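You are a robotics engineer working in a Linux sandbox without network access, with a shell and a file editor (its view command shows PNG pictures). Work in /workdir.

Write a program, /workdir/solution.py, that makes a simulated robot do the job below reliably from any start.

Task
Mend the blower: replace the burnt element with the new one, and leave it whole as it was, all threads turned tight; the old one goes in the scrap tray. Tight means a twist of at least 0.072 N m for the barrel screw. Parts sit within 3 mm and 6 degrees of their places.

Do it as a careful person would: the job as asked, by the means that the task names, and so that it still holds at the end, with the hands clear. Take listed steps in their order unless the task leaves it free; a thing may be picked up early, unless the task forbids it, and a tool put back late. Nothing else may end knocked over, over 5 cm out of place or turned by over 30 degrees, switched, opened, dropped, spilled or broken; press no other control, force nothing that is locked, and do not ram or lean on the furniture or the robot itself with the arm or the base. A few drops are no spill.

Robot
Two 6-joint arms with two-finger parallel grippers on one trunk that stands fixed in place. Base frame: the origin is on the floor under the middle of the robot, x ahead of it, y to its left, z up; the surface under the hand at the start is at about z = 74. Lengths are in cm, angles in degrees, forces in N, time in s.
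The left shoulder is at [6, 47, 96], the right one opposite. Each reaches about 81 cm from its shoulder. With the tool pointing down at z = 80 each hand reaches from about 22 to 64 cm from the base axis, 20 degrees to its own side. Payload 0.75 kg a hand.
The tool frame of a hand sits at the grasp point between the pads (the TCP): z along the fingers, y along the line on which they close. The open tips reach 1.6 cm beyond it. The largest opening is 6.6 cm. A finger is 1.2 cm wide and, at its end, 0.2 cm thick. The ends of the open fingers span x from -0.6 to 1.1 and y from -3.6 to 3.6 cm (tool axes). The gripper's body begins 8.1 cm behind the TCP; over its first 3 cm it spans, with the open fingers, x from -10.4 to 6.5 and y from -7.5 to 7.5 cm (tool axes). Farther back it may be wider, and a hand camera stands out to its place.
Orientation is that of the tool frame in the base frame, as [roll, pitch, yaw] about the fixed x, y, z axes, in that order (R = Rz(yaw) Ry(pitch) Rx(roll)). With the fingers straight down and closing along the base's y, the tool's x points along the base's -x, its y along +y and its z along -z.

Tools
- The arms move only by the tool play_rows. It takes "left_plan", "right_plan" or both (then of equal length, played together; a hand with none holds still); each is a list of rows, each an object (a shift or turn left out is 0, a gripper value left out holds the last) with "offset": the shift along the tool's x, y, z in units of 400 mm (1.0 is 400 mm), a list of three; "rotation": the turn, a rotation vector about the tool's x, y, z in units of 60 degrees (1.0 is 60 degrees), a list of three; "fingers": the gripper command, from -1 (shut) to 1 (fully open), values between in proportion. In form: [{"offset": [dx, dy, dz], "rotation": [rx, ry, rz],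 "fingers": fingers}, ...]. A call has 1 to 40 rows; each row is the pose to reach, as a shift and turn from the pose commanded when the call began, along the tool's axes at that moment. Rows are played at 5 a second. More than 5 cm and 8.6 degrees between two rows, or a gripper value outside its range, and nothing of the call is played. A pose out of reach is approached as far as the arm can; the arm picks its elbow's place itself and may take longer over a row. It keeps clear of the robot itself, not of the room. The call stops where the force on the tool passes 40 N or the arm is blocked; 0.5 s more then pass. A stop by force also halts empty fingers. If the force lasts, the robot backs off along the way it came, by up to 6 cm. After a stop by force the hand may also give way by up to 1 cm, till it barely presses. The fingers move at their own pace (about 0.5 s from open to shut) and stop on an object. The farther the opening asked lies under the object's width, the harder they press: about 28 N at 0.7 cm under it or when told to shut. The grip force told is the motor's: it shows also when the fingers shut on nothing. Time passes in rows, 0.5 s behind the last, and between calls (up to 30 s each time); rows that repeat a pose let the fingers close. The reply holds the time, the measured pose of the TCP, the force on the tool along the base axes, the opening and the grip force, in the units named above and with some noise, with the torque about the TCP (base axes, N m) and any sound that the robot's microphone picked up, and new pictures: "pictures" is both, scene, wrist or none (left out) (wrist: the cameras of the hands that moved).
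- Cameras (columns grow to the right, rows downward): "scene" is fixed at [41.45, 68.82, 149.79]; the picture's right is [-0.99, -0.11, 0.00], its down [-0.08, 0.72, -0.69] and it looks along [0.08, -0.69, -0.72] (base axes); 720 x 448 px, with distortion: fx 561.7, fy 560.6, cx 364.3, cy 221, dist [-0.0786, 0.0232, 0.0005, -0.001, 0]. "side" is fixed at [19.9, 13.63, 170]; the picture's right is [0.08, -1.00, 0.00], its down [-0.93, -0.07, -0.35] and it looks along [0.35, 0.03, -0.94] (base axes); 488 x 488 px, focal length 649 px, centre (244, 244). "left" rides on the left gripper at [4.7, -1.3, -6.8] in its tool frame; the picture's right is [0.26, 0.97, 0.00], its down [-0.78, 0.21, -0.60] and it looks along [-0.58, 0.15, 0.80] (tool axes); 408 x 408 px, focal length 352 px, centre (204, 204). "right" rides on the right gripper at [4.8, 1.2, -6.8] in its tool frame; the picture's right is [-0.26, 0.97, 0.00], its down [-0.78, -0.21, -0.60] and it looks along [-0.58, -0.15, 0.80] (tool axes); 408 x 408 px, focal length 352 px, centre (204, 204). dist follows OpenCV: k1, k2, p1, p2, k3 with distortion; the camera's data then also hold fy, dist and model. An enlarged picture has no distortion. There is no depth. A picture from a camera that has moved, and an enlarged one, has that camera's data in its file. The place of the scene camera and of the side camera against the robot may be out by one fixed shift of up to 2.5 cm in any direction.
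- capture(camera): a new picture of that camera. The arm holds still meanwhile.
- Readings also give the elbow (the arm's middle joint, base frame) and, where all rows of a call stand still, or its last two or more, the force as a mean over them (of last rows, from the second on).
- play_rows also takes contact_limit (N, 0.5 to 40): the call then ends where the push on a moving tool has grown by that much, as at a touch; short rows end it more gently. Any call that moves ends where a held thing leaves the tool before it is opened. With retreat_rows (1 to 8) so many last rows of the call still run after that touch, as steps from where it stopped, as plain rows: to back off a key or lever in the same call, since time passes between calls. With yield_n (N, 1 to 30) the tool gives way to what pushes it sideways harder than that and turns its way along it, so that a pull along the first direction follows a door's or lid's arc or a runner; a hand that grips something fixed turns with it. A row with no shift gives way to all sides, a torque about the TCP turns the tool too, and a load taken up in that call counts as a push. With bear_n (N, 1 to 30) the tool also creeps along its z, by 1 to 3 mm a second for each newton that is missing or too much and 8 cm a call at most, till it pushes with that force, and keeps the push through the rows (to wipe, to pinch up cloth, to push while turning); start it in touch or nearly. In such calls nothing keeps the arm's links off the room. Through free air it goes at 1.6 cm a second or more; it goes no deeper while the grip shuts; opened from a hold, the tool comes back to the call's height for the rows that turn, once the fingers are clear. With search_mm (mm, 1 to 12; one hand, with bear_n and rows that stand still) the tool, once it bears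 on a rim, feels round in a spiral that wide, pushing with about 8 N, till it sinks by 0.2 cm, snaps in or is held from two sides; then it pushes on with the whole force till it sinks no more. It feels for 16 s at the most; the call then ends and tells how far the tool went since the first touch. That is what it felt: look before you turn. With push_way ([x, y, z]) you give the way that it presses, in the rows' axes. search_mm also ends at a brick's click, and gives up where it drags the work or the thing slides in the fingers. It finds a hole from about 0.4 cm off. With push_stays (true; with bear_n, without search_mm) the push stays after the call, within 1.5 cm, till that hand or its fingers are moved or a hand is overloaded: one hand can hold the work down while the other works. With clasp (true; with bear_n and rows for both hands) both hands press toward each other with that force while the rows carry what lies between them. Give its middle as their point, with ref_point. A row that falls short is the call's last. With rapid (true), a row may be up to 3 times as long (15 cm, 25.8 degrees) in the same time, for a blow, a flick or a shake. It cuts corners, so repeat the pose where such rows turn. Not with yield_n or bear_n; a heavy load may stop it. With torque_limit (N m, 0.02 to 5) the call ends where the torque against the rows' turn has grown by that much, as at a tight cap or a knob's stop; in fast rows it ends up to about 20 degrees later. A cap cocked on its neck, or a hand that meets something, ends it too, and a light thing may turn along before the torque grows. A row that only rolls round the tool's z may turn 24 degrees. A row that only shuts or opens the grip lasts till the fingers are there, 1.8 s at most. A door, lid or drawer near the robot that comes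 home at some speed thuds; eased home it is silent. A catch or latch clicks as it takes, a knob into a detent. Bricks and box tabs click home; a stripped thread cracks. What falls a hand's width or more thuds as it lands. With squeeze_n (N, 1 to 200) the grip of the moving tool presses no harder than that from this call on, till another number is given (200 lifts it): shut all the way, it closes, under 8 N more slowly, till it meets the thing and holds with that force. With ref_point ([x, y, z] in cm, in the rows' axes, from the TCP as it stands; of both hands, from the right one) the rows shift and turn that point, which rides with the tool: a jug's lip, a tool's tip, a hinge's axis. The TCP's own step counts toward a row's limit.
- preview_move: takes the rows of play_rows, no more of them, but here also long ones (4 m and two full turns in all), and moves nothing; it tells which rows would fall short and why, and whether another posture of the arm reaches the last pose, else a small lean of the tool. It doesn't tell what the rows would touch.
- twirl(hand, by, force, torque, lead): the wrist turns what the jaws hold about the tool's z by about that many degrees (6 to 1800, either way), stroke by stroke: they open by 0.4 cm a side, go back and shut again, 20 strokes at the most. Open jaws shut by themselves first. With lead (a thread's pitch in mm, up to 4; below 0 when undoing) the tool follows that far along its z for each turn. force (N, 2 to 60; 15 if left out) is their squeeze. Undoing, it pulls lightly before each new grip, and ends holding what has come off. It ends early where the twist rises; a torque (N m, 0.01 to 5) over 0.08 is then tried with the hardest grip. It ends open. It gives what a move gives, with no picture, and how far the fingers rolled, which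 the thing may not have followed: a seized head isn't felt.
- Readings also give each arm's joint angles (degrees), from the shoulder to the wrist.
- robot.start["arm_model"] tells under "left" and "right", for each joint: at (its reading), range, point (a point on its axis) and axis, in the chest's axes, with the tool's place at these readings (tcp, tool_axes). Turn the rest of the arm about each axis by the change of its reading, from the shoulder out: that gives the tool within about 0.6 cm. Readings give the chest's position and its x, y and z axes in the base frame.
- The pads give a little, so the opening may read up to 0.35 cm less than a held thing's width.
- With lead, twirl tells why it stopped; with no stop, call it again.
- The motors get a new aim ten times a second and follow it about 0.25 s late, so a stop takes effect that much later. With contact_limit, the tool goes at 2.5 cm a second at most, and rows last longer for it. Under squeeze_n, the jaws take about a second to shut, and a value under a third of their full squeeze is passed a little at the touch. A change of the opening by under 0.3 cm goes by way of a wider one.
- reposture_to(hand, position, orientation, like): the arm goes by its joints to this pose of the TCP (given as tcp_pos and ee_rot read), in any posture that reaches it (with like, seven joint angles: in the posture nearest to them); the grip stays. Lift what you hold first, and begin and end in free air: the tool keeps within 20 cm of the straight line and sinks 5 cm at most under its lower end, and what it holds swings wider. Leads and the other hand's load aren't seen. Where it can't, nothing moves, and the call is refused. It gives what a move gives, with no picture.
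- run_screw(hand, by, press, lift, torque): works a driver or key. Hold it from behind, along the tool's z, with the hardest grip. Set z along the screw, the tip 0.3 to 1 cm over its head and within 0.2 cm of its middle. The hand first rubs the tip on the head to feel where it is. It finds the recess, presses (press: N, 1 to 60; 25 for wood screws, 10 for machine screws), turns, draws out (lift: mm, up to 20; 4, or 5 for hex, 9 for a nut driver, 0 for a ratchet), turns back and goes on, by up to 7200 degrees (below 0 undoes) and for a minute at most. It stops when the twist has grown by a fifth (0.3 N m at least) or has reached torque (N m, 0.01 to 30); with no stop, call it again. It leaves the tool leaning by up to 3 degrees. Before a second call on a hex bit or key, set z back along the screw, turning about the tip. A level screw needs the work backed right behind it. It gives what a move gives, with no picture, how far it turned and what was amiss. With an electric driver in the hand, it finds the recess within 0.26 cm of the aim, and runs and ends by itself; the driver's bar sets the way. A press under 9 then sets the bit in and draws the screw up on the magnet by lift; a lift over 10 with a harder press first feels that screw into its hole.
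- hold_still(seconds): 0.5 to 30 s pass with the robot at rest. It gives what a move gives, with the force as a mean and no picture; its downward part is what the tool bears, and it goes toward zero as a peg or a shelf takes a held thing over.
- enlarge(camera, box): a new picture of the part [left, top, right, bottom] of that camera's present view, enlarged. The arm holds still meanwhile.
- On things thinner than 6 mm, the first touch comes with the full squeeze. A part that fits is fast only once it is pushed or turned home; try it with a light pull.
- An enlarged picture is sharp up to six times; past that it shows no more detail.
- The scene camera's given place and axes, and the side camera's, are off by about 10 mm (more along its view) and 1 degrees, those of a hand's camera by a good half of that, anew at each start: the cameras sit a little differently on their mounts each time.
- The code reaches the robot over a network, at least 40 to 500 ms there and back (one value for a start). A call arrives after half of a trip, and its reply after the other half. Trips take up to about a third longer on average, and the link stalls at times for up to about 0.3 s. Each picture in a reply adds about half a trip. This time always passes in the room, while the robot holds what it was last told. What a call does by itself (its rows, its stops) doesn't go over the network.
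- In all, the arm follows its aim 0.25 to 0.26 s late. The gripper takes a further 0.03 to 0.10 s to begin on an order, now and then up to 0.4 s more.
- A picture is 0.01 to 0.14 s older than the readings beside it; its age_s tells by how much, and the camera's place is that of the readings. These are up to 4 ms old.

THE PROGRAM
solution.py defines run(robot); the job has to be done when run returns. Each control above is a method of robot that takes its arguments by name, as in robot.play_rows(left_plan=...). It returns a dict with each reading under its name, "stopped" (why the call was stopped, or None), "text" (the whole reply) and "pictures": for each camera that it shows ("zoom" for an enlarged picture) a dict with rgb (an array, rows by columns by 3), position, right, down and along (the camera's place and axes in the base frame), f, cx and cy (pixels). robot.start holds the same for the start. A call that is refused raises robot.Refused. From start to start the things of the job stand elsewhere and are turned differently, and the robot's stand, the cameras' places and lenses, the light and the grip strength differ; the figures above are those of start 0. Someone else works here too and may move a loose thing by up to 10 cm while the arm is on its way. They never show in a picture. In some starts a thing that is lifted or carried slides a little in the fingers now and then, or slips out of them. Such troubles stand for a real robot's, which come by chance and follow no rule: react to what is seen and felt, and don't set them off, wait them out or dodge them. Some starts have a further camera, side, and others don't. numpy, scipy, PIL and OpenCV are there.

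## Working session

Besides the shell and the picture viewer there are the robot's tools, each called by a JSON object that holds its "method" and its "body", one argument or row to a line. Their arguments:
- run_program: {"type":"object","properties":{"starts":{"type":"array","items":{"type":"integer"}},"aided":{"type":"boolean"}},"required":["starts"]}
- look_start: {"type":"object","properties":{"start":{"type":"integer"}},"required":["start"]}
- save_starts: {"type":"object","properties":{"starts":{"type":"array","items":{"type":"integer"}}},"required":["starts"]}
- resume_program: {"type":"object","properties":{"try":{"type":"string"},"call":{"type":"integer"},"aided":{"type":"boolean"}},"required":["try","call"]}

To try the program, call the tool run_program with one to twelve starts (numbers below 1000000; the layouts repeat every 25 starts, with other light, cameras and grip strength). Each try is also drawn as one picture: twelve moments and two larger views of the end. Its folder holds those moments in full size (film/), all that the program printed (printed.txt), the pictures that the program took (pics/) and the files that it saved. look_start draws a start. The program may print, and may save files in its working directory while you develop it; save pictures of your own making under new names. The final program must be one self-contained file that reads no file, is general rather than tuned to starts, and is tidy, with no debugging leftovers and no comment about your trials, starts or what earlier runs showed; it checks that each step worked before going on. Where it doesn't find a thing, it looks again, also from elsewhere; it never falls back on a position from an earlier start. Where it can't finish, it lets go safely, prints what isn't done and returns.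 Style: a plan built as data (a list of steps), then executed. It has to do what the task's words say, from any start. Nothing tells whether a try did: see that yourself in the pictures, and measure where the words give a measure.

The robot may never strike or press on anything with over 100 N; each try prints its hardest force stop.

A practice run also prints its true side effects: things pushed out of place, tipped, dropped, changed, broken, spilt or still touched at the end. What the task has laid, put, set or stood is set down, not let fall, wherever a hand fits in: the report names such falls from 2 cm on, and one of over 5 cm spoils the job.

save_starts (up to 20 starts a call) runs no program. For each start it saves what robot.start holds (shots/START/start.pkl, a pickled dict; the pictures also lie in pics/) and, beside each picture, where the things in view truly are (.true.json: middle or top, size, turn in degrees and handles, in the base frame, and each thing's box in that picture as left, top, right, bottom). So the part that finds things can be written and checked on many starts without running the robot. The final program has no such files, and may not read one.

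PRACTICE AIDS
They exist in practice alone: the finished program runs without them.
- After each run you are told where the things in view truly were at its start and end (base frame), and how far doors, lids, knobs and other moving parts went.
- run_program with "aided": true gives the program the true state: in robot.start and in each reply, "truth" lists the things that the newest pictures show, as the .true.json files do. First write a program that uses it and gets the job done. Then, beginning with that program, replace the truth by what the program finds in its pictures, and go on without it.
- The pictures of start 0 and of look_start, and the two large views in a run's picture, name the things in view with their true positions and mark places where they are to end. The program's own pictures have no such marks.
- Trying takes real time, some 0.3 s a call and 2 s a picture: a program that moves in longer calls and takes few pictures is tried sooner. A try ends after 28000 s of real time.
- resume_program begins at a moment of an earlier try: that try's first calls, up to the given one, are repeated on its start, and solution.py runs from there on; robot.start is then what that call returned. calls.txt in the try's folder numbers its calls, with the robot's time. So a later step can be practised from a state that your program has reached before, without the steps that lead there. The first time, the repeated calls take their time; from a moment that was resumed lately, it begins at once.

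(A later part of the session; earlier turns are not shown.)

View /workdir/pics/a.png

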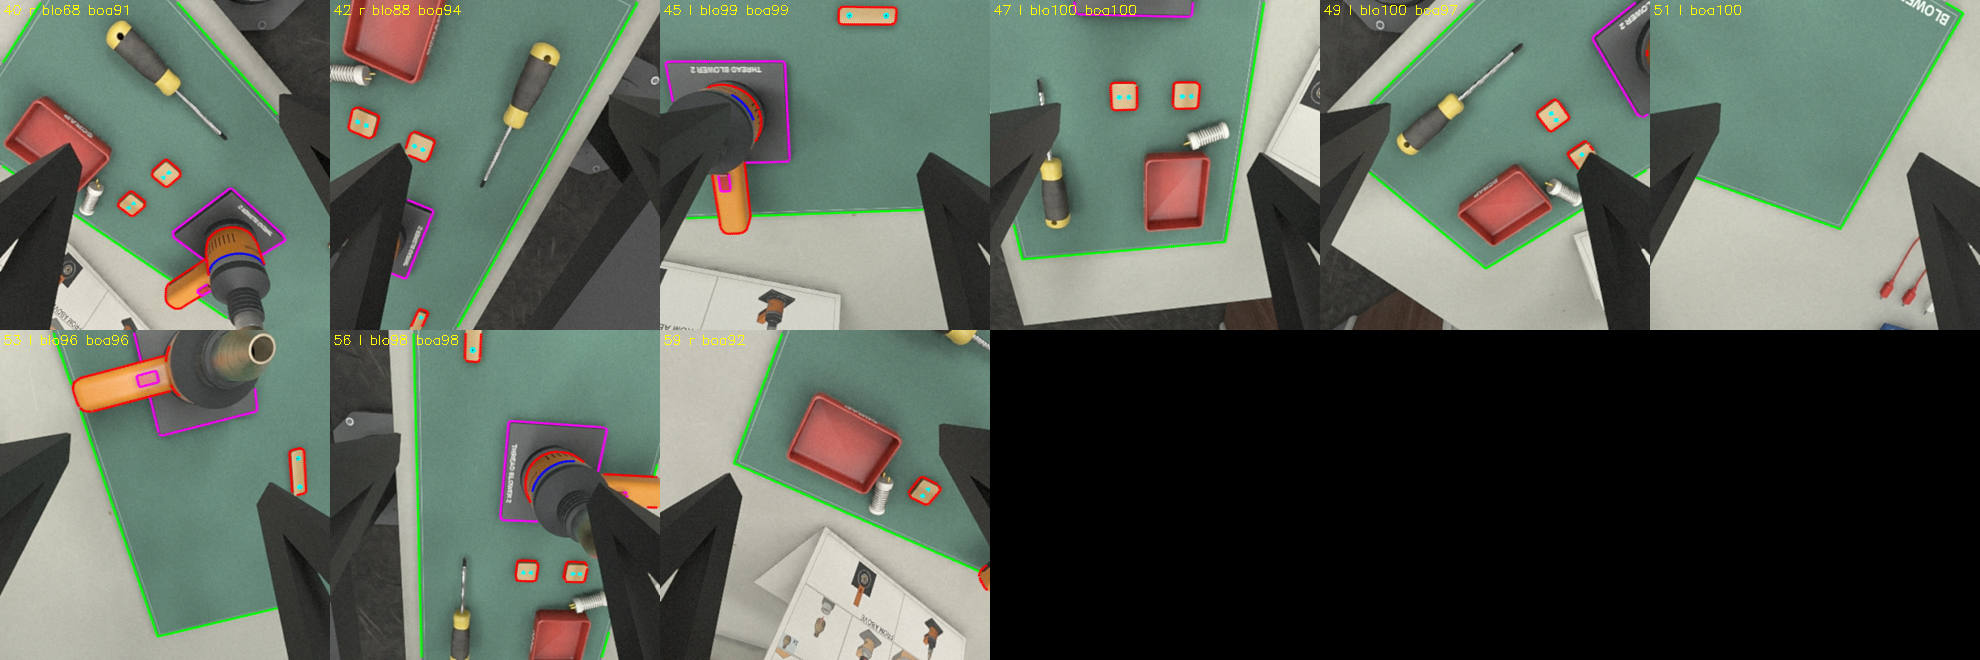

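```bash
cd /workdir; wc -l dev/src/*.py; cat dev/src/a_motion.py dev/src/b_arm.py
```

```text
  192 dev/src/a_motion.py
  201 dev/src/b_arm.py
  121 dev/src/c_shapes.py
  106 dev/src/d_models.py
  164 dev/src/e_vision.py
  206 dev/src/f_world.py
   67 dev/src/g_room.py
  146 dev/src/h_look.py
 1203 total
"""Mends the hand blower: strips it, swaps the burnt element and builds it up again.

Lengths are in cm and angles in degrees. Poses are (position, rotation matrix) in the base frame.
"""
import functools

import cv2
import numpy as np
from scipy.spatial import cKDTree
from scipy.spatial.transform import Rotation

UPRIGHT = X, Y, Z = np.eye(3)
ORIGIN = np.zeros(3)


class Trouble(Exception):
    """A step did not work."""


# ---------------------------------------------------------------- geometry

def vec(*values):
    return np.array(values, float)


def norm(v):
    return float(np.linalg.norm(v))


def unit(v):
    v = np.asarray(v, float)
    return v / np.maximum(np.linalg.norm(v, axis=-1, keepdims=True), 1e-9)


def turn(rotvec):
    """The matrix of a rotation vector."""
    return cv2.Rodrigues(np.radians(np.asarray(rotvec, float)))[0]


def rotvec(R):
    return Rotation.from_matrix(R).as_rotvec(degrees=True)


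def orthonormal(R):
    u, _, v = np.linalg.svd(np.asarray(R, float))
    return u @ v


def frame(z, x):
    """Axes with this z, and an x as near to the given one as can be."""
    z = unit(z)
    x = unit(x - z * np.dot(x, z))
    return np.array([x, np.cross(z, x), z]).T


def swing(a, b):
    """The smallest rotation that takes direction a to direction b."""
    a, b = unit(a), unit(b)
    axis = np.cross(a, b)
    return turn(unit(axis) * np.degrees(np.arctan2(norm(axis), a @ b)))


def angle_between(a, b):
    return float(np.degrees(np.arccos(np.clip(unit(a) @ unit(b), -1, 1))))


def heading(angle):
    return vec(np.cos(np.radians(angle)), np.sin(np.radians(angle)), 0)


def bearing(v):
    return float(np.degrees(np.arctan2(v[1], v[0])))


def wrap(angle, period=360):
    return (angle + period / 2) % period - period / 2


def downward(camera_side):
    """Fingers straight down, with the hand camera toward this bearing."""
    return frame(-Z, heading(camera_side))


# ---------------------------------------------------------------- arms

# What is learnt of an arm: its joints' zero offsets, their flex under weight,
# the place of the camera on the hand, and a local shift and turn of the hand.
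OFFSETS, FLEX, MOUNT, LOCAL = (slice(k, k + 6) for k in (0, 6, 12, 18))
ARM_ERRORS = 24


class Link:
    """Passes calls on to the robot and keeps the newest readings."""

    def __init__(self, robot):
        self.robot = robot
        self.readings = robot.start

    def call(self, name, **arguments):
        reply = getattr(self.robot, name)(**arguments)
        if "left_tcp_pos" in reply:
            self.readings = reply
        return reply


class Chain:
    """Kinematics of the six joints of an arm."""

    JOINTS = [0, 1, 3, 4, 5, 6]

    def __init__(self, start, side):
        model = start["arm_model"][side]
        chest = np.array(start["chest position"], float).round(0)
        self.home = np.array(model["at"])[self.JOINTS]
        self.limits = np.array(model["range"])[self.JOINTS]
        self.points = np.array(model["point"])[self.JOINTS] + chest
        self.axes = unit(np.array(model["axis"])[self.JOINTS])
        self.tcp = np.array(model["tcp"]) + chest
        self.tool_axes = orthonormal(np.array(model["tool_axes"]).T)
        self.shoulder, elbow, wrist = self.points[[1, 2, 4]]
        self.wrist = self.tool_axes.T @ (wrist - self.tcp)
        self.lengths = norm(elbow - self.shoulder), norm(wrist - elbow)
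        self.zeros = np.zeros(6)
        self.zeros[:3] = self.home[:3] - vec(self.axes[0, 2] * bearing(wrist - self.shoulder),
                                             0, angle_between(elbow - self.shoulder, wrist - elbow))
        self.zeros[1] -= np.degrees(np.arctan2((elbow - self.shoulder) @ heading(bearing(wrist - self.shoulder)),
                                               (elbow - self.shoulder)[2]))

    def links(self, q):
        """The tool's pose, and a point on and the direction of each joint's axis."""
        R, t, points, axes = np.eye(3), np.zeros(3), [], []
        for point, axis, angle in zip(self.points, self.axes, q - self.home):
            points.append(R @ point + t)
            axes.append(R @ axis)
            step = turn(axis * angle)
            t = t + R @ (point - step @ point)
            R = R @ step
        return R @ self.tcp + t, R @ self.tool_axes, np.array(points), np.array(axes)

    def forward(self, q):
        return self.links(q)[:2]

    def jacobian(self, q):
        p, _, points, axes = self.links(q)
        return np.vstack([np.radians(np.cross(axes, p - points).T), axes.T])

    def solve(self, p, R, near=None):
        """Joint angles for a pose, elbow up; None if it is out of reach.

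        Of the two wrist postures it takes the one nearer to the given angles, else the unflipped.
        """
        wrist = p + R @ self.wrist - self.shoulder
        reach = norm(wrist)
        upper, fore = self.lengths
        if not 20 < reach < upper + fore - 0.02:
            return None
        bend = np.degrees(np.arccos((reach ** 2 - upper ** 2 - fore ** 2) / (2 * upper * fore)))
        lift = np.degrees(np.arctan2(wrist[2], np.hypot(*wrist[:2]))
                          + np.arcsin(fore * np.sin(np.radians(bend)) / reach))
        q = vec(self.axes[0, 2] * bearing(wrist), 90 - lift, bend, 0, 0, 0) + self.zeros
        _, plain, _, axes = self.links(q)
        basis = frame(axes[3], np.cross(axes[4], axes[3]))
        M = basis.T @ R @ plain.T @ basis
        first, pitch = np.degrees([np.arctan2(M[1, 2], M[0, 2]), np.arccos(np.clip(M[2, 2], -1, 1))])
        last = np.degrees(np.arctan2(M[2, 1], -M[2, 0])) * np.sign(axes[5] @ axes[3])
        postures = [vec(first, pitch, last), vec(wrap(first + 180), -pitch, wrap(last + 180))]
        if near is None:
            q[3:] = min(postures, key=lambda w: abs(w[0]))
        else:
            postures = [near[3:] + wrap(w - near[3:]) for w in postures]
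            q[3:] = min(postures, key=lambda w: norm(w - near[3:]))
        return self.polish(p, R, q)

    def polish(self, p, R, q, damping=1e-5):
        for _ in range(2):
            at, axes = self.forward(q)
            J = self.jacobian(q)
            q = q + np.linalg.solve(J.T @ J + damping * np.eye(6),
                                    J.T @ np.r_[p - at, rotvec(R @ axes.T)])
        return q

    def allows(self, q, margin=3):
        return q is not None and bool(np.all(q > self.limits[:, 0] + margin)
                                      and np.all(q < self.limits[:, 1] - margin))

    def gravity(self, q):
        """The weight that each joint bears, as a lever arm of the hand's weight."""
        p, R, points, axes = self.links(q)
        masses = [(1, 1.2, (points[1] + points[2]) / 2), (2, 1.0, (points[2] + points[4]) / 2),
                  (5, 1.0, p + R @ vec(-1.5, 0, -12))]
        return np.array([sum(mass * axes[j] @ np.cross(at - points[j], -Z)
                             for last, mass, at in masses if j <= last) for j in range(6)])


class Arm:
    """One arm, moved in true poses: its readings are corrected by what its camera has seen.

    The joints trail their command by the sag under gravity and by a band of friction.
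    The arm tracks that lead and adds it to what it commands.
    """

    SAG = vec(0, -0.013, -0.0104, -0.01, -0.012, 0)
    FRICTION = vec(0.15, 0.27, 0.3, 0.18, 0.24, 0.18)
    FRICTION_UNDER_LOAD = vec(0, 0.0056, 0.0035, 0, 0.005, 0)
    OPENING = 6.6

    def __init__(self, link, side):
        self.link, self.side = link, side
        self.chain = Chain(link.robot.start, side)
        self.play_state = np.zeros(6)
        self.errors = np.zeros(ARM_ERRORS)

    def read(self, name):
        return self.link.readings[f"{self.side}_{name}"]

    @property
    def gap(self):
        return self.read("finger_gap")

    @property
    def q(self):
        """The joint angles as read, refined with the pose as read."""
        coarse = np.array(self.read("joint angles"))[Chain.JOINTS]
        p, R = self.chain.forward(coarse)
        axes = Rotation.from_euler("xyz", self.read("ee_rot"), degrees=True).as_matrix()
        weight = vec(5, 5, 5, 1, 1, 1)
        J = self.chain.jacobian(coarse) * weight[:, None]
        miss = np.r_[self.read("tcp_pos") - p, rotvec(axes @ R.T)] * weight
        return coarse + np.linalg.solve(J.T @ J + np.eye(6), J.T @ miss)

    def pose_at(self, q, errors=None):
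        errors = self.errors if errors is None else errors
        p, R = self.chain.forward(q + errors[OFFSETS] + errors[FLEX] * self.chain.gravity(q))
        return p + errors[LOCAL][:3], turn(errors[LOCAL][3:]) @ R

    def pose(self):
        return self.pose_at(self.q)

    def point(self, in_tool):
        p, R = self.pose()
        return p + R @ in_tool

    def joints_for(self, p, R, near=None):
        """The readings at which the tool truly has this pose; None if it cannot."""
        errors = self.errors
        q = self.chain.solve(p - errors[LOCAL][:3], turn(-errors[LOCAL][3:]) @ R, near)
        if q is None:
            return None
        q = q - errors[OFFSETS] - errors[FLEX] * self.chain.gravity(q)
        return q if self.chain.allows(q) and q[2] > 14 else None

    def reach(self, p, R, near=None):
        q = self.joints_for(p, R, near)
        if q is None:
            raise Trouble(f"the {self.side} arm cannot reach {np.round(p, 1)}")
        return q

    def lean(self, p, R, about):
        """The least turn about p that brings a pose within reach; this point of the tool is at p."""
        lever, back = R @ (self.chain.wrist - about), self.chain.shoulder - p
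        most = sum(self.chain.lengths) * np.cos(np.radians(19 + self.errors[OFFSETS][2]) / 2) - 0.12
        cosine = (back @ back + lever @ lever - most ** 2) / (2 * norm(back) * norm(lever))
        spare = np.degrees(np.arccos(np.clip(cosine, -1, 1))) - angle_between(lever, back)
        return unit(np.cross(lever, back)) * max(-spare, 0)

    def leaned(self, p, R, about):
        return turn(self.lean(p, R, about)) @ R

    def lead(self, q):
        """The middle and the half width of the band in which the command may lie at rest."""
        weight = self.chain.gravity(q)
        return self.SAG * weight, self.FRICTION + self.FRICTION_UNDER_LOAD * np.abs(weight)

    def command(self, q, play_state):
        sag, band = self.lead(q)
        return q + sag + band * play_state

    def play(self, path, free=True, boost=1.0, hold=0, fingers=None, **options):
        """Plays one call along these joint angles. Not free: the tool may lean on something."""
        start = self.q
        origin, axes = last = self.chain.forward(self.command(start, self.play_state))
        state = np.clip(self.play_state, -1.3, 1.3) if free else self.play_state
        anchor, rows = start, []
        for q in path:
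            moves = np.abs(q - anchor) > 0.03
            way = np.sign(q - anchor)
            state = np.where(moves & (state * way < 1), state + boost * (way - state), state)
            anchor = np.where(moves, q, anchor)
            p, R = self.chain.forward(self.command(q, state))
            spin = rotvec(last[1].T @ R)
            parts = int(np.ceil(max(norm(p - last[0]) / 4.8, norm(spin) / 8.3, 1e-6)))
            for share in np.arange(1, parts + 1) / parts:
                rows.append({"offset": (axes.T @ (last[0] + (p - last[0]) * share - origin) / 40).tolist(),
                             "rotation": (rotvec(axes.T @ last[1] @ turn(spin * share)) / 60).tolist()})
            last = p, R
        rows += [dict(rows[-1]) for _ in range(hold)]
        if fingers is not None:
            for row in rows:
                row["fingers"] = 2 * fingers / self.OPENING - 1
        reply = self.link.call("play_rows", **{f"{self.side}_plan": rows}, **options)
        end = self.q
        sag, band = self.lead(end)
        if reply["stopped"]:
            self.play_state = np.clip(-sag / band, -1.2, 1.2)
            return reply
        self.play_state = state + (path[-1] - end) / band
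        if free:
            driven = (np.abs(end - start) > 0.15) & (np.abs(state) > 0.5) | (np.ptp(path, axis=0) > 1)
            self.play_state = np.where(driven, 0.7 * np.sign(state) + 0.3 * self.play_state, self.play_state)
            self.play_state = np.clip(self.play_state, -1.5, 1.5)
        return reply

    def follow(self, path, **options):
        """Plays a path of any length, and fails where the arm is stopped unasked."""
        calls = int(np.ceil(len(path) / 22))
        for part in np.array_split(np.array(path), calls):
            reply = self.play(list(part), **options)
            if reply["stopped"]:
                if "contact_limit" not in options and "torque_limit" not in options:
                    raise Trouble(f"the {self.side} arm was stopped: {reply['stopped']}")
                break
        return reply

    def line(self, p, R, step=3.0, about=ORIGIN):
        """A joint path on which a point of the tool goes straight to p."""
        q = self.q
        p0, R0 = self.pose_at(q)
        p0 = p0 + R0 @ about
        spin = rotvec(R @ R0.T)
        count = int(np.ceil(max(norm(p - p0) / step, norm(spin) / 6.5, 1e-6)))
        path = []
        for share in np.arange(1, count + 1) / count:
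            at = p0 + (p - p0) * share
            axes = self.leaned(at, turn(spin * share) @ R0, about)
            q = self.reach(at - axes @ about, axes, q)
            path.append(q)
        return path

    def move(self, p, R=None, step=3.0, about=ORIGIN, **options):
        return self.follow(self.line(p, self.pose()[1] if R is None else R, step, about), **options)

    def sweep(self, target, **options):
        """Goes to these joint angles, all joints together."""
        q = self.q
        probes = [self.chain.forward(q + (target - q) * share) for share in np.linspace(0, 1, 13)]
        pace = max(max(norm(a[0] - b[0]) / 3.4, norm(rotvec(a[1].T @ b[1])) / 6.5)
                   for a, b in zip(probes, probes[1:]))
        count = int(np.ceil(12 * pace + 1e-6))
        return self.follow([q + (target - q) * k / count for k in range(1, count + 1)], **options)

    def nudge(self, p, R, about=ORIGIN, free=True, **options):
        """One small step that puts a point of the tool at p, with as few joints as it takes."""
        q = self.q
        at, axes = self.pose_at(q)
        R, lever = self.leaned(p, R, about), axes @ about
        J = self.chain.jacobian(q)
        J[:3] += np.radians(np.cross(J[3:].T, lever).T)
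        weight = vec(1, 1, 0.5, 0.06, 0.06, 0.06)
        miss = np.r_[p - at - lever, rotvec(R @ axes.T)] * weight
        J = J * weight[:, None]
        used = np.ones(6, bool)
        while True:
            step = np.zeros(6)
            step[used] = np.linalg.solve(J[:, used].T @ J[:, used] + 4e-4 * np.eye(used.sum()), J[:, used].T @ miss)
            slight = np.where(used, np.abs(step) * np.maximum(np.linalg.norm(J, axis=0), 0.2), np.inf)
            if slight.min() > 0.045 or used.sum() == 1:
                break
            used[slight.argmin()] = False
        return self.play([q + step], free=free, boost=0.8, **options)

    def settle(self, p, R, about=ORIGIN, within=0.08, tries=8):
        """Brings a point of the tool to p, within this distance sideways."""
        R = self.leaned(p, R, about)
        for _ in range(tries):
            at, axes = self.pose()
            miss = p - at - axes @ about
            if norm(miss[:2]) < within and abs(miss[2]) < 0.12 + within and norm(rotvec(R @ axes.T)) < 1.2:
                break
            self.nudge(p, R, about)

    def go(self, p, R, about=ORIGIN, within=0.15, step=3.0):
        self.move(p, R, step, about)
        self.settle(p, R, about, within)

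    def roll(self, by, step=22, hold=0, **options):
        """Turns the last joint alone; positive is clockwise, seen from behind the hand."""
        count = int(np.ceil(abs(by) / step))
        rows = [{"rotation": [0, 0, by * min(k / count, 1) / 60]} for k in range(1, count + hold + 1)]
        return self.link.call("play_rows", **{f"{self.side}_plan": rows}, **options)

    def set_fingers(self, opening, rows=2, **options):
        row = {"fingers": 2 * opening / self.OPENING - 1}
        return self.link.call("play_rows", **{f"{self.side}_plan": [row] * rows}, **options)
```

```bash
cd /workdir; cat dev/src/c_shapes.py dev/src/d_models.py
```

```text
# ---------------------------------------------------------------- shapes

# What sets a surface off from its surroundings: a mix of red, green and blue that is higher on it.
ANY, PALE, DARK, WARM, COOL, GREEN, NOT_GREEN, NONE = range(8)
TONES = np.array([[0.58, 0.58, 0.58], [0.58, 0.58, 0.58], [-0.58, -0.58, -0.58], [1, 0, -1], [-1, 0, 1],
                  [-1, 1, 0], [1, -1, 0]], np.float32)


def circle(corners=48):
    angles = np.linspace(0, 2 * np.pi, corners, endpoint=False)
    return np.c_[np.cos(angles), np.sin(angles)]


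def oblong(length, width, corner=0.01):
    """The outline of a rectangle with rounded corners."""
    angles = np.radians([[quarter + part for part in (0, 30, 60, 90)] for quarter in (0, 90, 180, 270)])
    centres = vec([1, 1], [-1, 1], [-1, -1], [1, -1]) * (vec(length, width) / 2 - corner)
    return (centres[:, None] + corner * np.dstack([np.cos(angles), np.sin(angles)])).reshape(-1, 2)


def skin(rings, tone, marks=(), solid=True):
    """The faces and edges of a surface through a stack of rings, listed from its foot to its top.

    The tone is that of its outline. Marks name the rings that also show where they are not on the
    outline, each with the tone of what follows it. A solid surface hides what lies behind it.
    """
    rings, marks = np.asarray(rings, float), dict(marks)
    count, corners = rings.shape[:2]
    beside = np.roll(rings, -1, axis=1)
    quads = np.stack([rings[:-1], beside[:-1], beside[1:], rings[1:]], axis=2).reshape(-1, 4, 3)
    face = np.arange(len(quads)).reshape(count - 1, corners)
    below, above = np.vstack([face[:1], face]), np.vstack([face, face[-1:]])
    onward = np.gradient((rings + beside) / 2, axis=0)
    return {"quads": quads, "solid": np.full(len(quads), solid),
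            "ends": np.vstack([np.stack([rings, beside], 2).reshape(-1, 2, 3), quads[:, [0, 3]]]),
            "faces": np.vstack([np.c_[below.ravel(), above.ravel()],
                                np.c_[np.roll(face, 1, axis=1).ravel(), face.ravel()]]),
            "onward": np.vstack([onward.reshape(-1, 3), np.zeros((len(quads), 3))]),
            "mark": np.r_[np.repeat([marks.get(k, NONE) for k in range(count)], corners),
                          np.full(len(quads), NONE)],
            "tone": np.full(count * corners + len(quads), tone)}


def loft(outline, profile, tone, at=(0, 0), solid=True):
    """A surface made of one outline at several sizes: the profile lists (scale, z) or (scale, z, mark)."""
    rings = [np.c_[outline * level[0] + at, np.full(len(outline), level[1])] for level in profile]
    return skin(rings, tone, {k: level[2] for k, level in enumerate(profile) if len(level) > 2}, solid)


def lathe(profile, tone, at=(0, 0), solid=True):
    return loft(circle(48 if max(level[0] for level in profile) > 0.6 else 16), profile, tone, at, solid)


def spot(radius, at, z):
    """A dark hole in a level face."""
    return lathe([(radius, z, DARK), (0, z)], NONE, at, solid=False)


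def rim(outer, inner, z):
    """The pale end face of a tube."""
    return lathe([(outer, z, PALE), (inner, z, DARK)], NONE, solid=False)


def placed(part, R, at):
    return {**part, "quads": part["quads"] @ R.T + at, "ends": part["ends"] @ R.T + at, "onward": part["onward"] @ R.T}


class Model:
    """The surfaces of one rigid thing."""

    def __init__(self, *skins):
        first = np.cumsum([0] + [len(part["quads"]) for part in skins])
        self.faces = np.vstack([part["faces"] + shift for part, shift in zip(skins, first)])
        self.quads, self.solid, self.ends, self.onward, self.mark, self.tone = (
            np.concatenate([part[key] for part in skins])
            for key in ("quads", "solid", "ends", "onward", "mark", "tone"))
        self.normals = unit(np.cross(self.quads[:, 2] - self.quads[:, 0], self.quads[:, 3] - self.quads[:, 1]))

    def cloud(self):
        """Points all over the surface; closer together near the origin."""
        quads = self.quads[self.solid]
        points = []
        for a, b, c, d in quads:
            spacing = np.clip(0.1 * min(map(norm, (a, b, c, d))), 0.3, 1)
            u = np.linspace(0, 1, int(max(norm(b - a), norm(c - d)) / spacing) + 2)[:, None, None]
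            v = np.linspace(0, 1, int(max(norm(d - a), norm(c - b)) / spacing) + 2)[:, None]
            points.append(((a + u * (b - a)) * (1 - v) + (d + u * (c - d)) * v).reshape(-1, 3))
        points = np.vstack(points)
        return points[np.unique(np.round(points / 0.3), axis=0, return_index=True)[1]]

    def facing(self, eye):
        return np.sum(self.normals * (eye - self.quads[:, 0]), axis=1) > 0

    def edges(self, eye):
        """The edges that show from this point: their ends, the way out across them and their tone."""
        front = self.facing(eye)[self.faces]
        outline = front[:, 0] != front[:, 1]
        tone = np.where(outline, self.tone, np.where(front[:, 0], self.mark, NONE))
        outward = np.where(outline[:, None], self.normals[self.faces].sum(axis=1), -self.onward)
        shown = (tone != NONE) & (np.linalg.norm(self.ends[:, 1] - self.ends[:, 0], axis=1) > 1e-3)
        return self.ends[shown], outward[shown], tone[shown]


def hidden(points, quads, margin=0.12):
    """Which points, seen from the origin, lie behind one of these faces (which face the origin)."""
    if not len(quads) or not len(points):
        return np.zeros(len(points), bool)
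    rays = unit(points).astype(np.float32)
    sides = np.cross(quads, np.roll(quads, -1, axis=1)).astype(np.float32)
    inside = np.ones((len(rays), len(quads)), bool)
    for k in range(4):
        inside &= rays @ sides[:, k].T <= 0
    ray, face = np.nonzero(inside)
    normals = np.cross(quads[face, 2] - quads[face, 0], quads[face, 3] - quads[face, 1])
    slope = np.minimum(np.sum(normals * rays[ray], axis=1), -1e-9)
    depth = np.sum(normals * quads[face, 0], axis=1) / slope
    behind = (depth > 0) & (depth < np.linalg.norm(points[ray], axis=1) - margin)
    return np.bincount(ray[behind], minlength=len(points)) > 0


# ---------------------------------------------------------------- the kit

# The kit's own frame has x along the blower's handle. Each part of the stack has its origin at
# the middle of its foot, the blower at the middle of the plate on which the stack stands.
PLATE_HEIGHT = 9.5
SCREW_HOLES = vec(0, 3.1, 0), vec(0, -3.1, 0)
BAR_TOP = vec(-11.55, 17.05, 0.6)
MAT_CORNERS = vec(-18.5, -42), vec(15.5, 42)
DRIVER_TIP = vec(0, 0, 11.4)
TRAY_FLOOR = 0.4
TABLE_HEIGHT = 74.9
BEYOND_MAT = np.array([(21 + 0.6 * z, y, z) for y in range(-44, 45, 2) for z in range(0, 22, 2)], float)


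def board_model():
    parts = [loft(oblong(33.9, 83.8), [(1, 0, GREEN), (0, 0)], NONE, (-1.5, 0), solid=False),
             loft(oblong(1.77, 6.8, 0.4), [(0, 0), (1, 0), (1, 0.6), (0, 0.6)], WARM, BAR_TOP[:2])]
    parts += [spot(0.225, BAR_TOP[:2] + (0, y), 0.6) for y in (-2.2, 2.2)]
    for x in (6.53, -1.5):
        parts.append(loft(oblong(3.2, 3.2, 0.4), [(0, 0), (1, 0), (1, 0.97), (0, 0.97)], WARM, (x, -16.05)))
        parts += [spot(0.18, (x + hole, -16.05), 0.97) for hole in (-0.6, 0.6)]
    return Model(*parts)


def blower_model():
    handle = loft(oblong(4.07, 3.39, 1.07), [(1, 4.2), (1, 12.88), (0.87, 13.64), (0.62, 13.97), (0, 13.97)], WARM)
    parts = [loft(oblong(12.95, 13.95, 0.34), [(0, -9.5), (1, -9.5), (1, -8.48), (0, -8.48)], NOT_GREEN),
             lathe([(4.5, -8.48), (4.5, -6.85), (3.84, -6.85)], NONE),
             lathe([(3.84, -6.85, WARM), (4.1, -5.52), (4.1, -1.19, COOL)], WARM),
             lathe([(4.1, -1.19), (4.1, 0), (0, 0)], ANY),
             placed(handle, turn([0, 90, 0]), vec(0, 0, -4.15)),
             loft(oblong(1.98, 1.05, 0.15), [(0, -1.94), (1, -1.94), (1, -1.54), (0, -1.54)], NOT_GREEN, (6.33, 0))]
    for side in (-1, 1):
        parts += [spot(0.255, (0, 3.1 * side), 0), spot(0.17, (0.6 * side, 0), 0)]
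        parts += [lathe([(0, 0), (0.245, 0), (0.245, 0.18), (0.12, 0.33), (0, 0.33)], DARK, (1.4 * side, y))
                  for y in (-2.6, 2.6)]
    return Model(*parts)


def element_model(tone):
    pins = [lathe([(0, -0.9), (0.12, -0.9), (0.12, 0)], WARM if tone == PALE else NONE, (x, 0)) for x in (-0.6, 0.6)]
    return Model(lathe([(0, 0), (1.14, 0), (1.14, 0.8), (1.08, 0.9), (1.08, 4.45), (1.14, 4.55), (1.14, 5.02),
                        (0.96, 5.2), (0, 5.2)], tone), *pins)


def sleeve_model():
    """The sleeve with the diffuser that sits on it."""
    return Model(lathe([(0, 0), (1.38, 0), (1.38, 5.77, COOL)], WARM),
                 lathe([(1.4, 5.77), (1.4, 6.64), (1.27, 6.8), (0, 6.8)], ANY), spot(0.14, (0, 0), 6.8))


def barrel_model():
    ear = vec([1.09, 3.16], [0.61, 3.635], [-0.61, 3.635], [-1.09, 3.16])
    return Model(lathe([(1.65, 0.35), (1.65, 7.42), (1.57, 7.5)], NONE), rim(1.57, 1.44, 7.5),
                 lathe([(1.44, 7.5), (1.44, 0)], NONE),
                 lathe([(1.44, 0), (1.96, 0), (1.96, 0.35, PALE), (1.65, 0.35)], PALE),
                 loft(np.vstack([ear, -ear]), [(1, 0), (1, 0.39, PALE), (0.45, 0.39)], PALE),
                 *[lathe([(0.45, 0.39), (0.45, 0.8), (0, 0.8)], NONE, hole[:2]) for hole in SCREW_HOLES])


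def guard_model():
    return Model(lathe([(3.9, 0), (4.1, 0), (4.1, 1.17), (2.23, 2.7), (2.25, 5.42), (1.87, 5.8)], DARK),
                 lathe([(1.87, 5.8), (1.745, 5.8, DARK)], NONE), lathe([(1.745, 5.8), (1.745, 2.7)], NONE))


def nozzle_model():
    return Model(lathe([(0, 0), (1.42, 0), (1.42, 0.6), (1.64, 0.6), (1.64, 2.0), (0.71, 3.41), (0.785, 4.39),
                        (0, 4.39)], WARM), rim(0.785, 0.615, 4.4))


def driver_model():
    """Its origin is at the waist, its z points to the tip, and it lies with its x up."""
    outline = np.sign(circle(32)) * np.abs(circle(32)) ** 0.72 * (0.93, 1)
    return Model(loft(outline, [(0, -9), (0.7, -9), (1.1, -8.75), (1.4, -8.2), (1.5, -7.4, COOL)], WARM),
                 loft(outline, [(1.5, -7.4), (1.62, -6), (1.65, -4.4), (1.55, -3), (1.3, -1.5), (1.15, -0.6, WARM)], DARK),
                 loft(outline, [(1.15, -0.6), (1.1, 0.6), (1.25, 1.4), (1.2, 2.1), (1.0, 2.5), (0.7, 2.7), (0, 2.7)], WARM),
                 lathe([(0.275, 2.7), (0.275, 10.3), (0.2, 10.9), (0.03, 11.4)], ANY))


def tray_model():
    outer, inner = oblong(12, 9, 0.72), oblong(11.5, 8.5, 0.5)
    rings = [np.c_[outline, np.full(len(outline), z)] for outline, z in (
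        (0 * outer, 0), (0.94 * outer, 0), (outer, 2.8), (inner, 2.8), (0.94 * inner, TRAY_FLOOR), (0 * inner, TRAY_FLOOR))]
    return Model(skin(rings[:4], NOT_GREEN), skin(rings[3:], NONE))


def hand_model(gap):
    """The two fingers, the gripper's body and the camera, in the tool's frame."""
    knuckle = vec([2.6, 0.6, -8.1], [2.6, 4.4, -8.1], [-3.75, 4.4, -8.1], [-3.75, 0.6, -8.1])
    middle = vec([1.397, 0.394, -2], [1.397, 1.78, -2], [-1.589, 1.78, -2], [-1.589, 0.354, -2])
    tip = vec([0.686, 0, 1.6], [0.686, 0.163, 1.6], [-0.309, 0.163, 1.6], [-0.309, 0, 1.6])
    parts = [loft(oblong(16.9, 15), [(0, -14), (1, -14), (1, -8.1), (0, -8.1)], NONE, (-1.95, 0)),
             loft(oblong(5, 8), [(0, -12), (1, -12), (1, -5), (0, -5)], NONE, (5.8, 0)),
             lathe([(0, -23), (4, -23), (4, -14)], NONE)]
    for side in (1, -1):
        rings = ((np.array([knuckle, middle, tip, [tip.mean(axis=0)] * 4]) + Y * gap / 2) * (1, side, 1))[:, ::side]
        parts += [skin(rings[:2], NONE), skin(rings[1:], DARK)]
    return Model(*parts)


MODELS = {"board": board_model(), "blower": blower_model(), "burnt element": element_model(DARK),
          "new element": element_model(PALE), "sleeve": sleeve_model(), "barrel": barrel_model(),
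          "guard": guard_model(), "nozzle": nozzle_model(), "driver": driver_model(), "tray": tray_model()}
```

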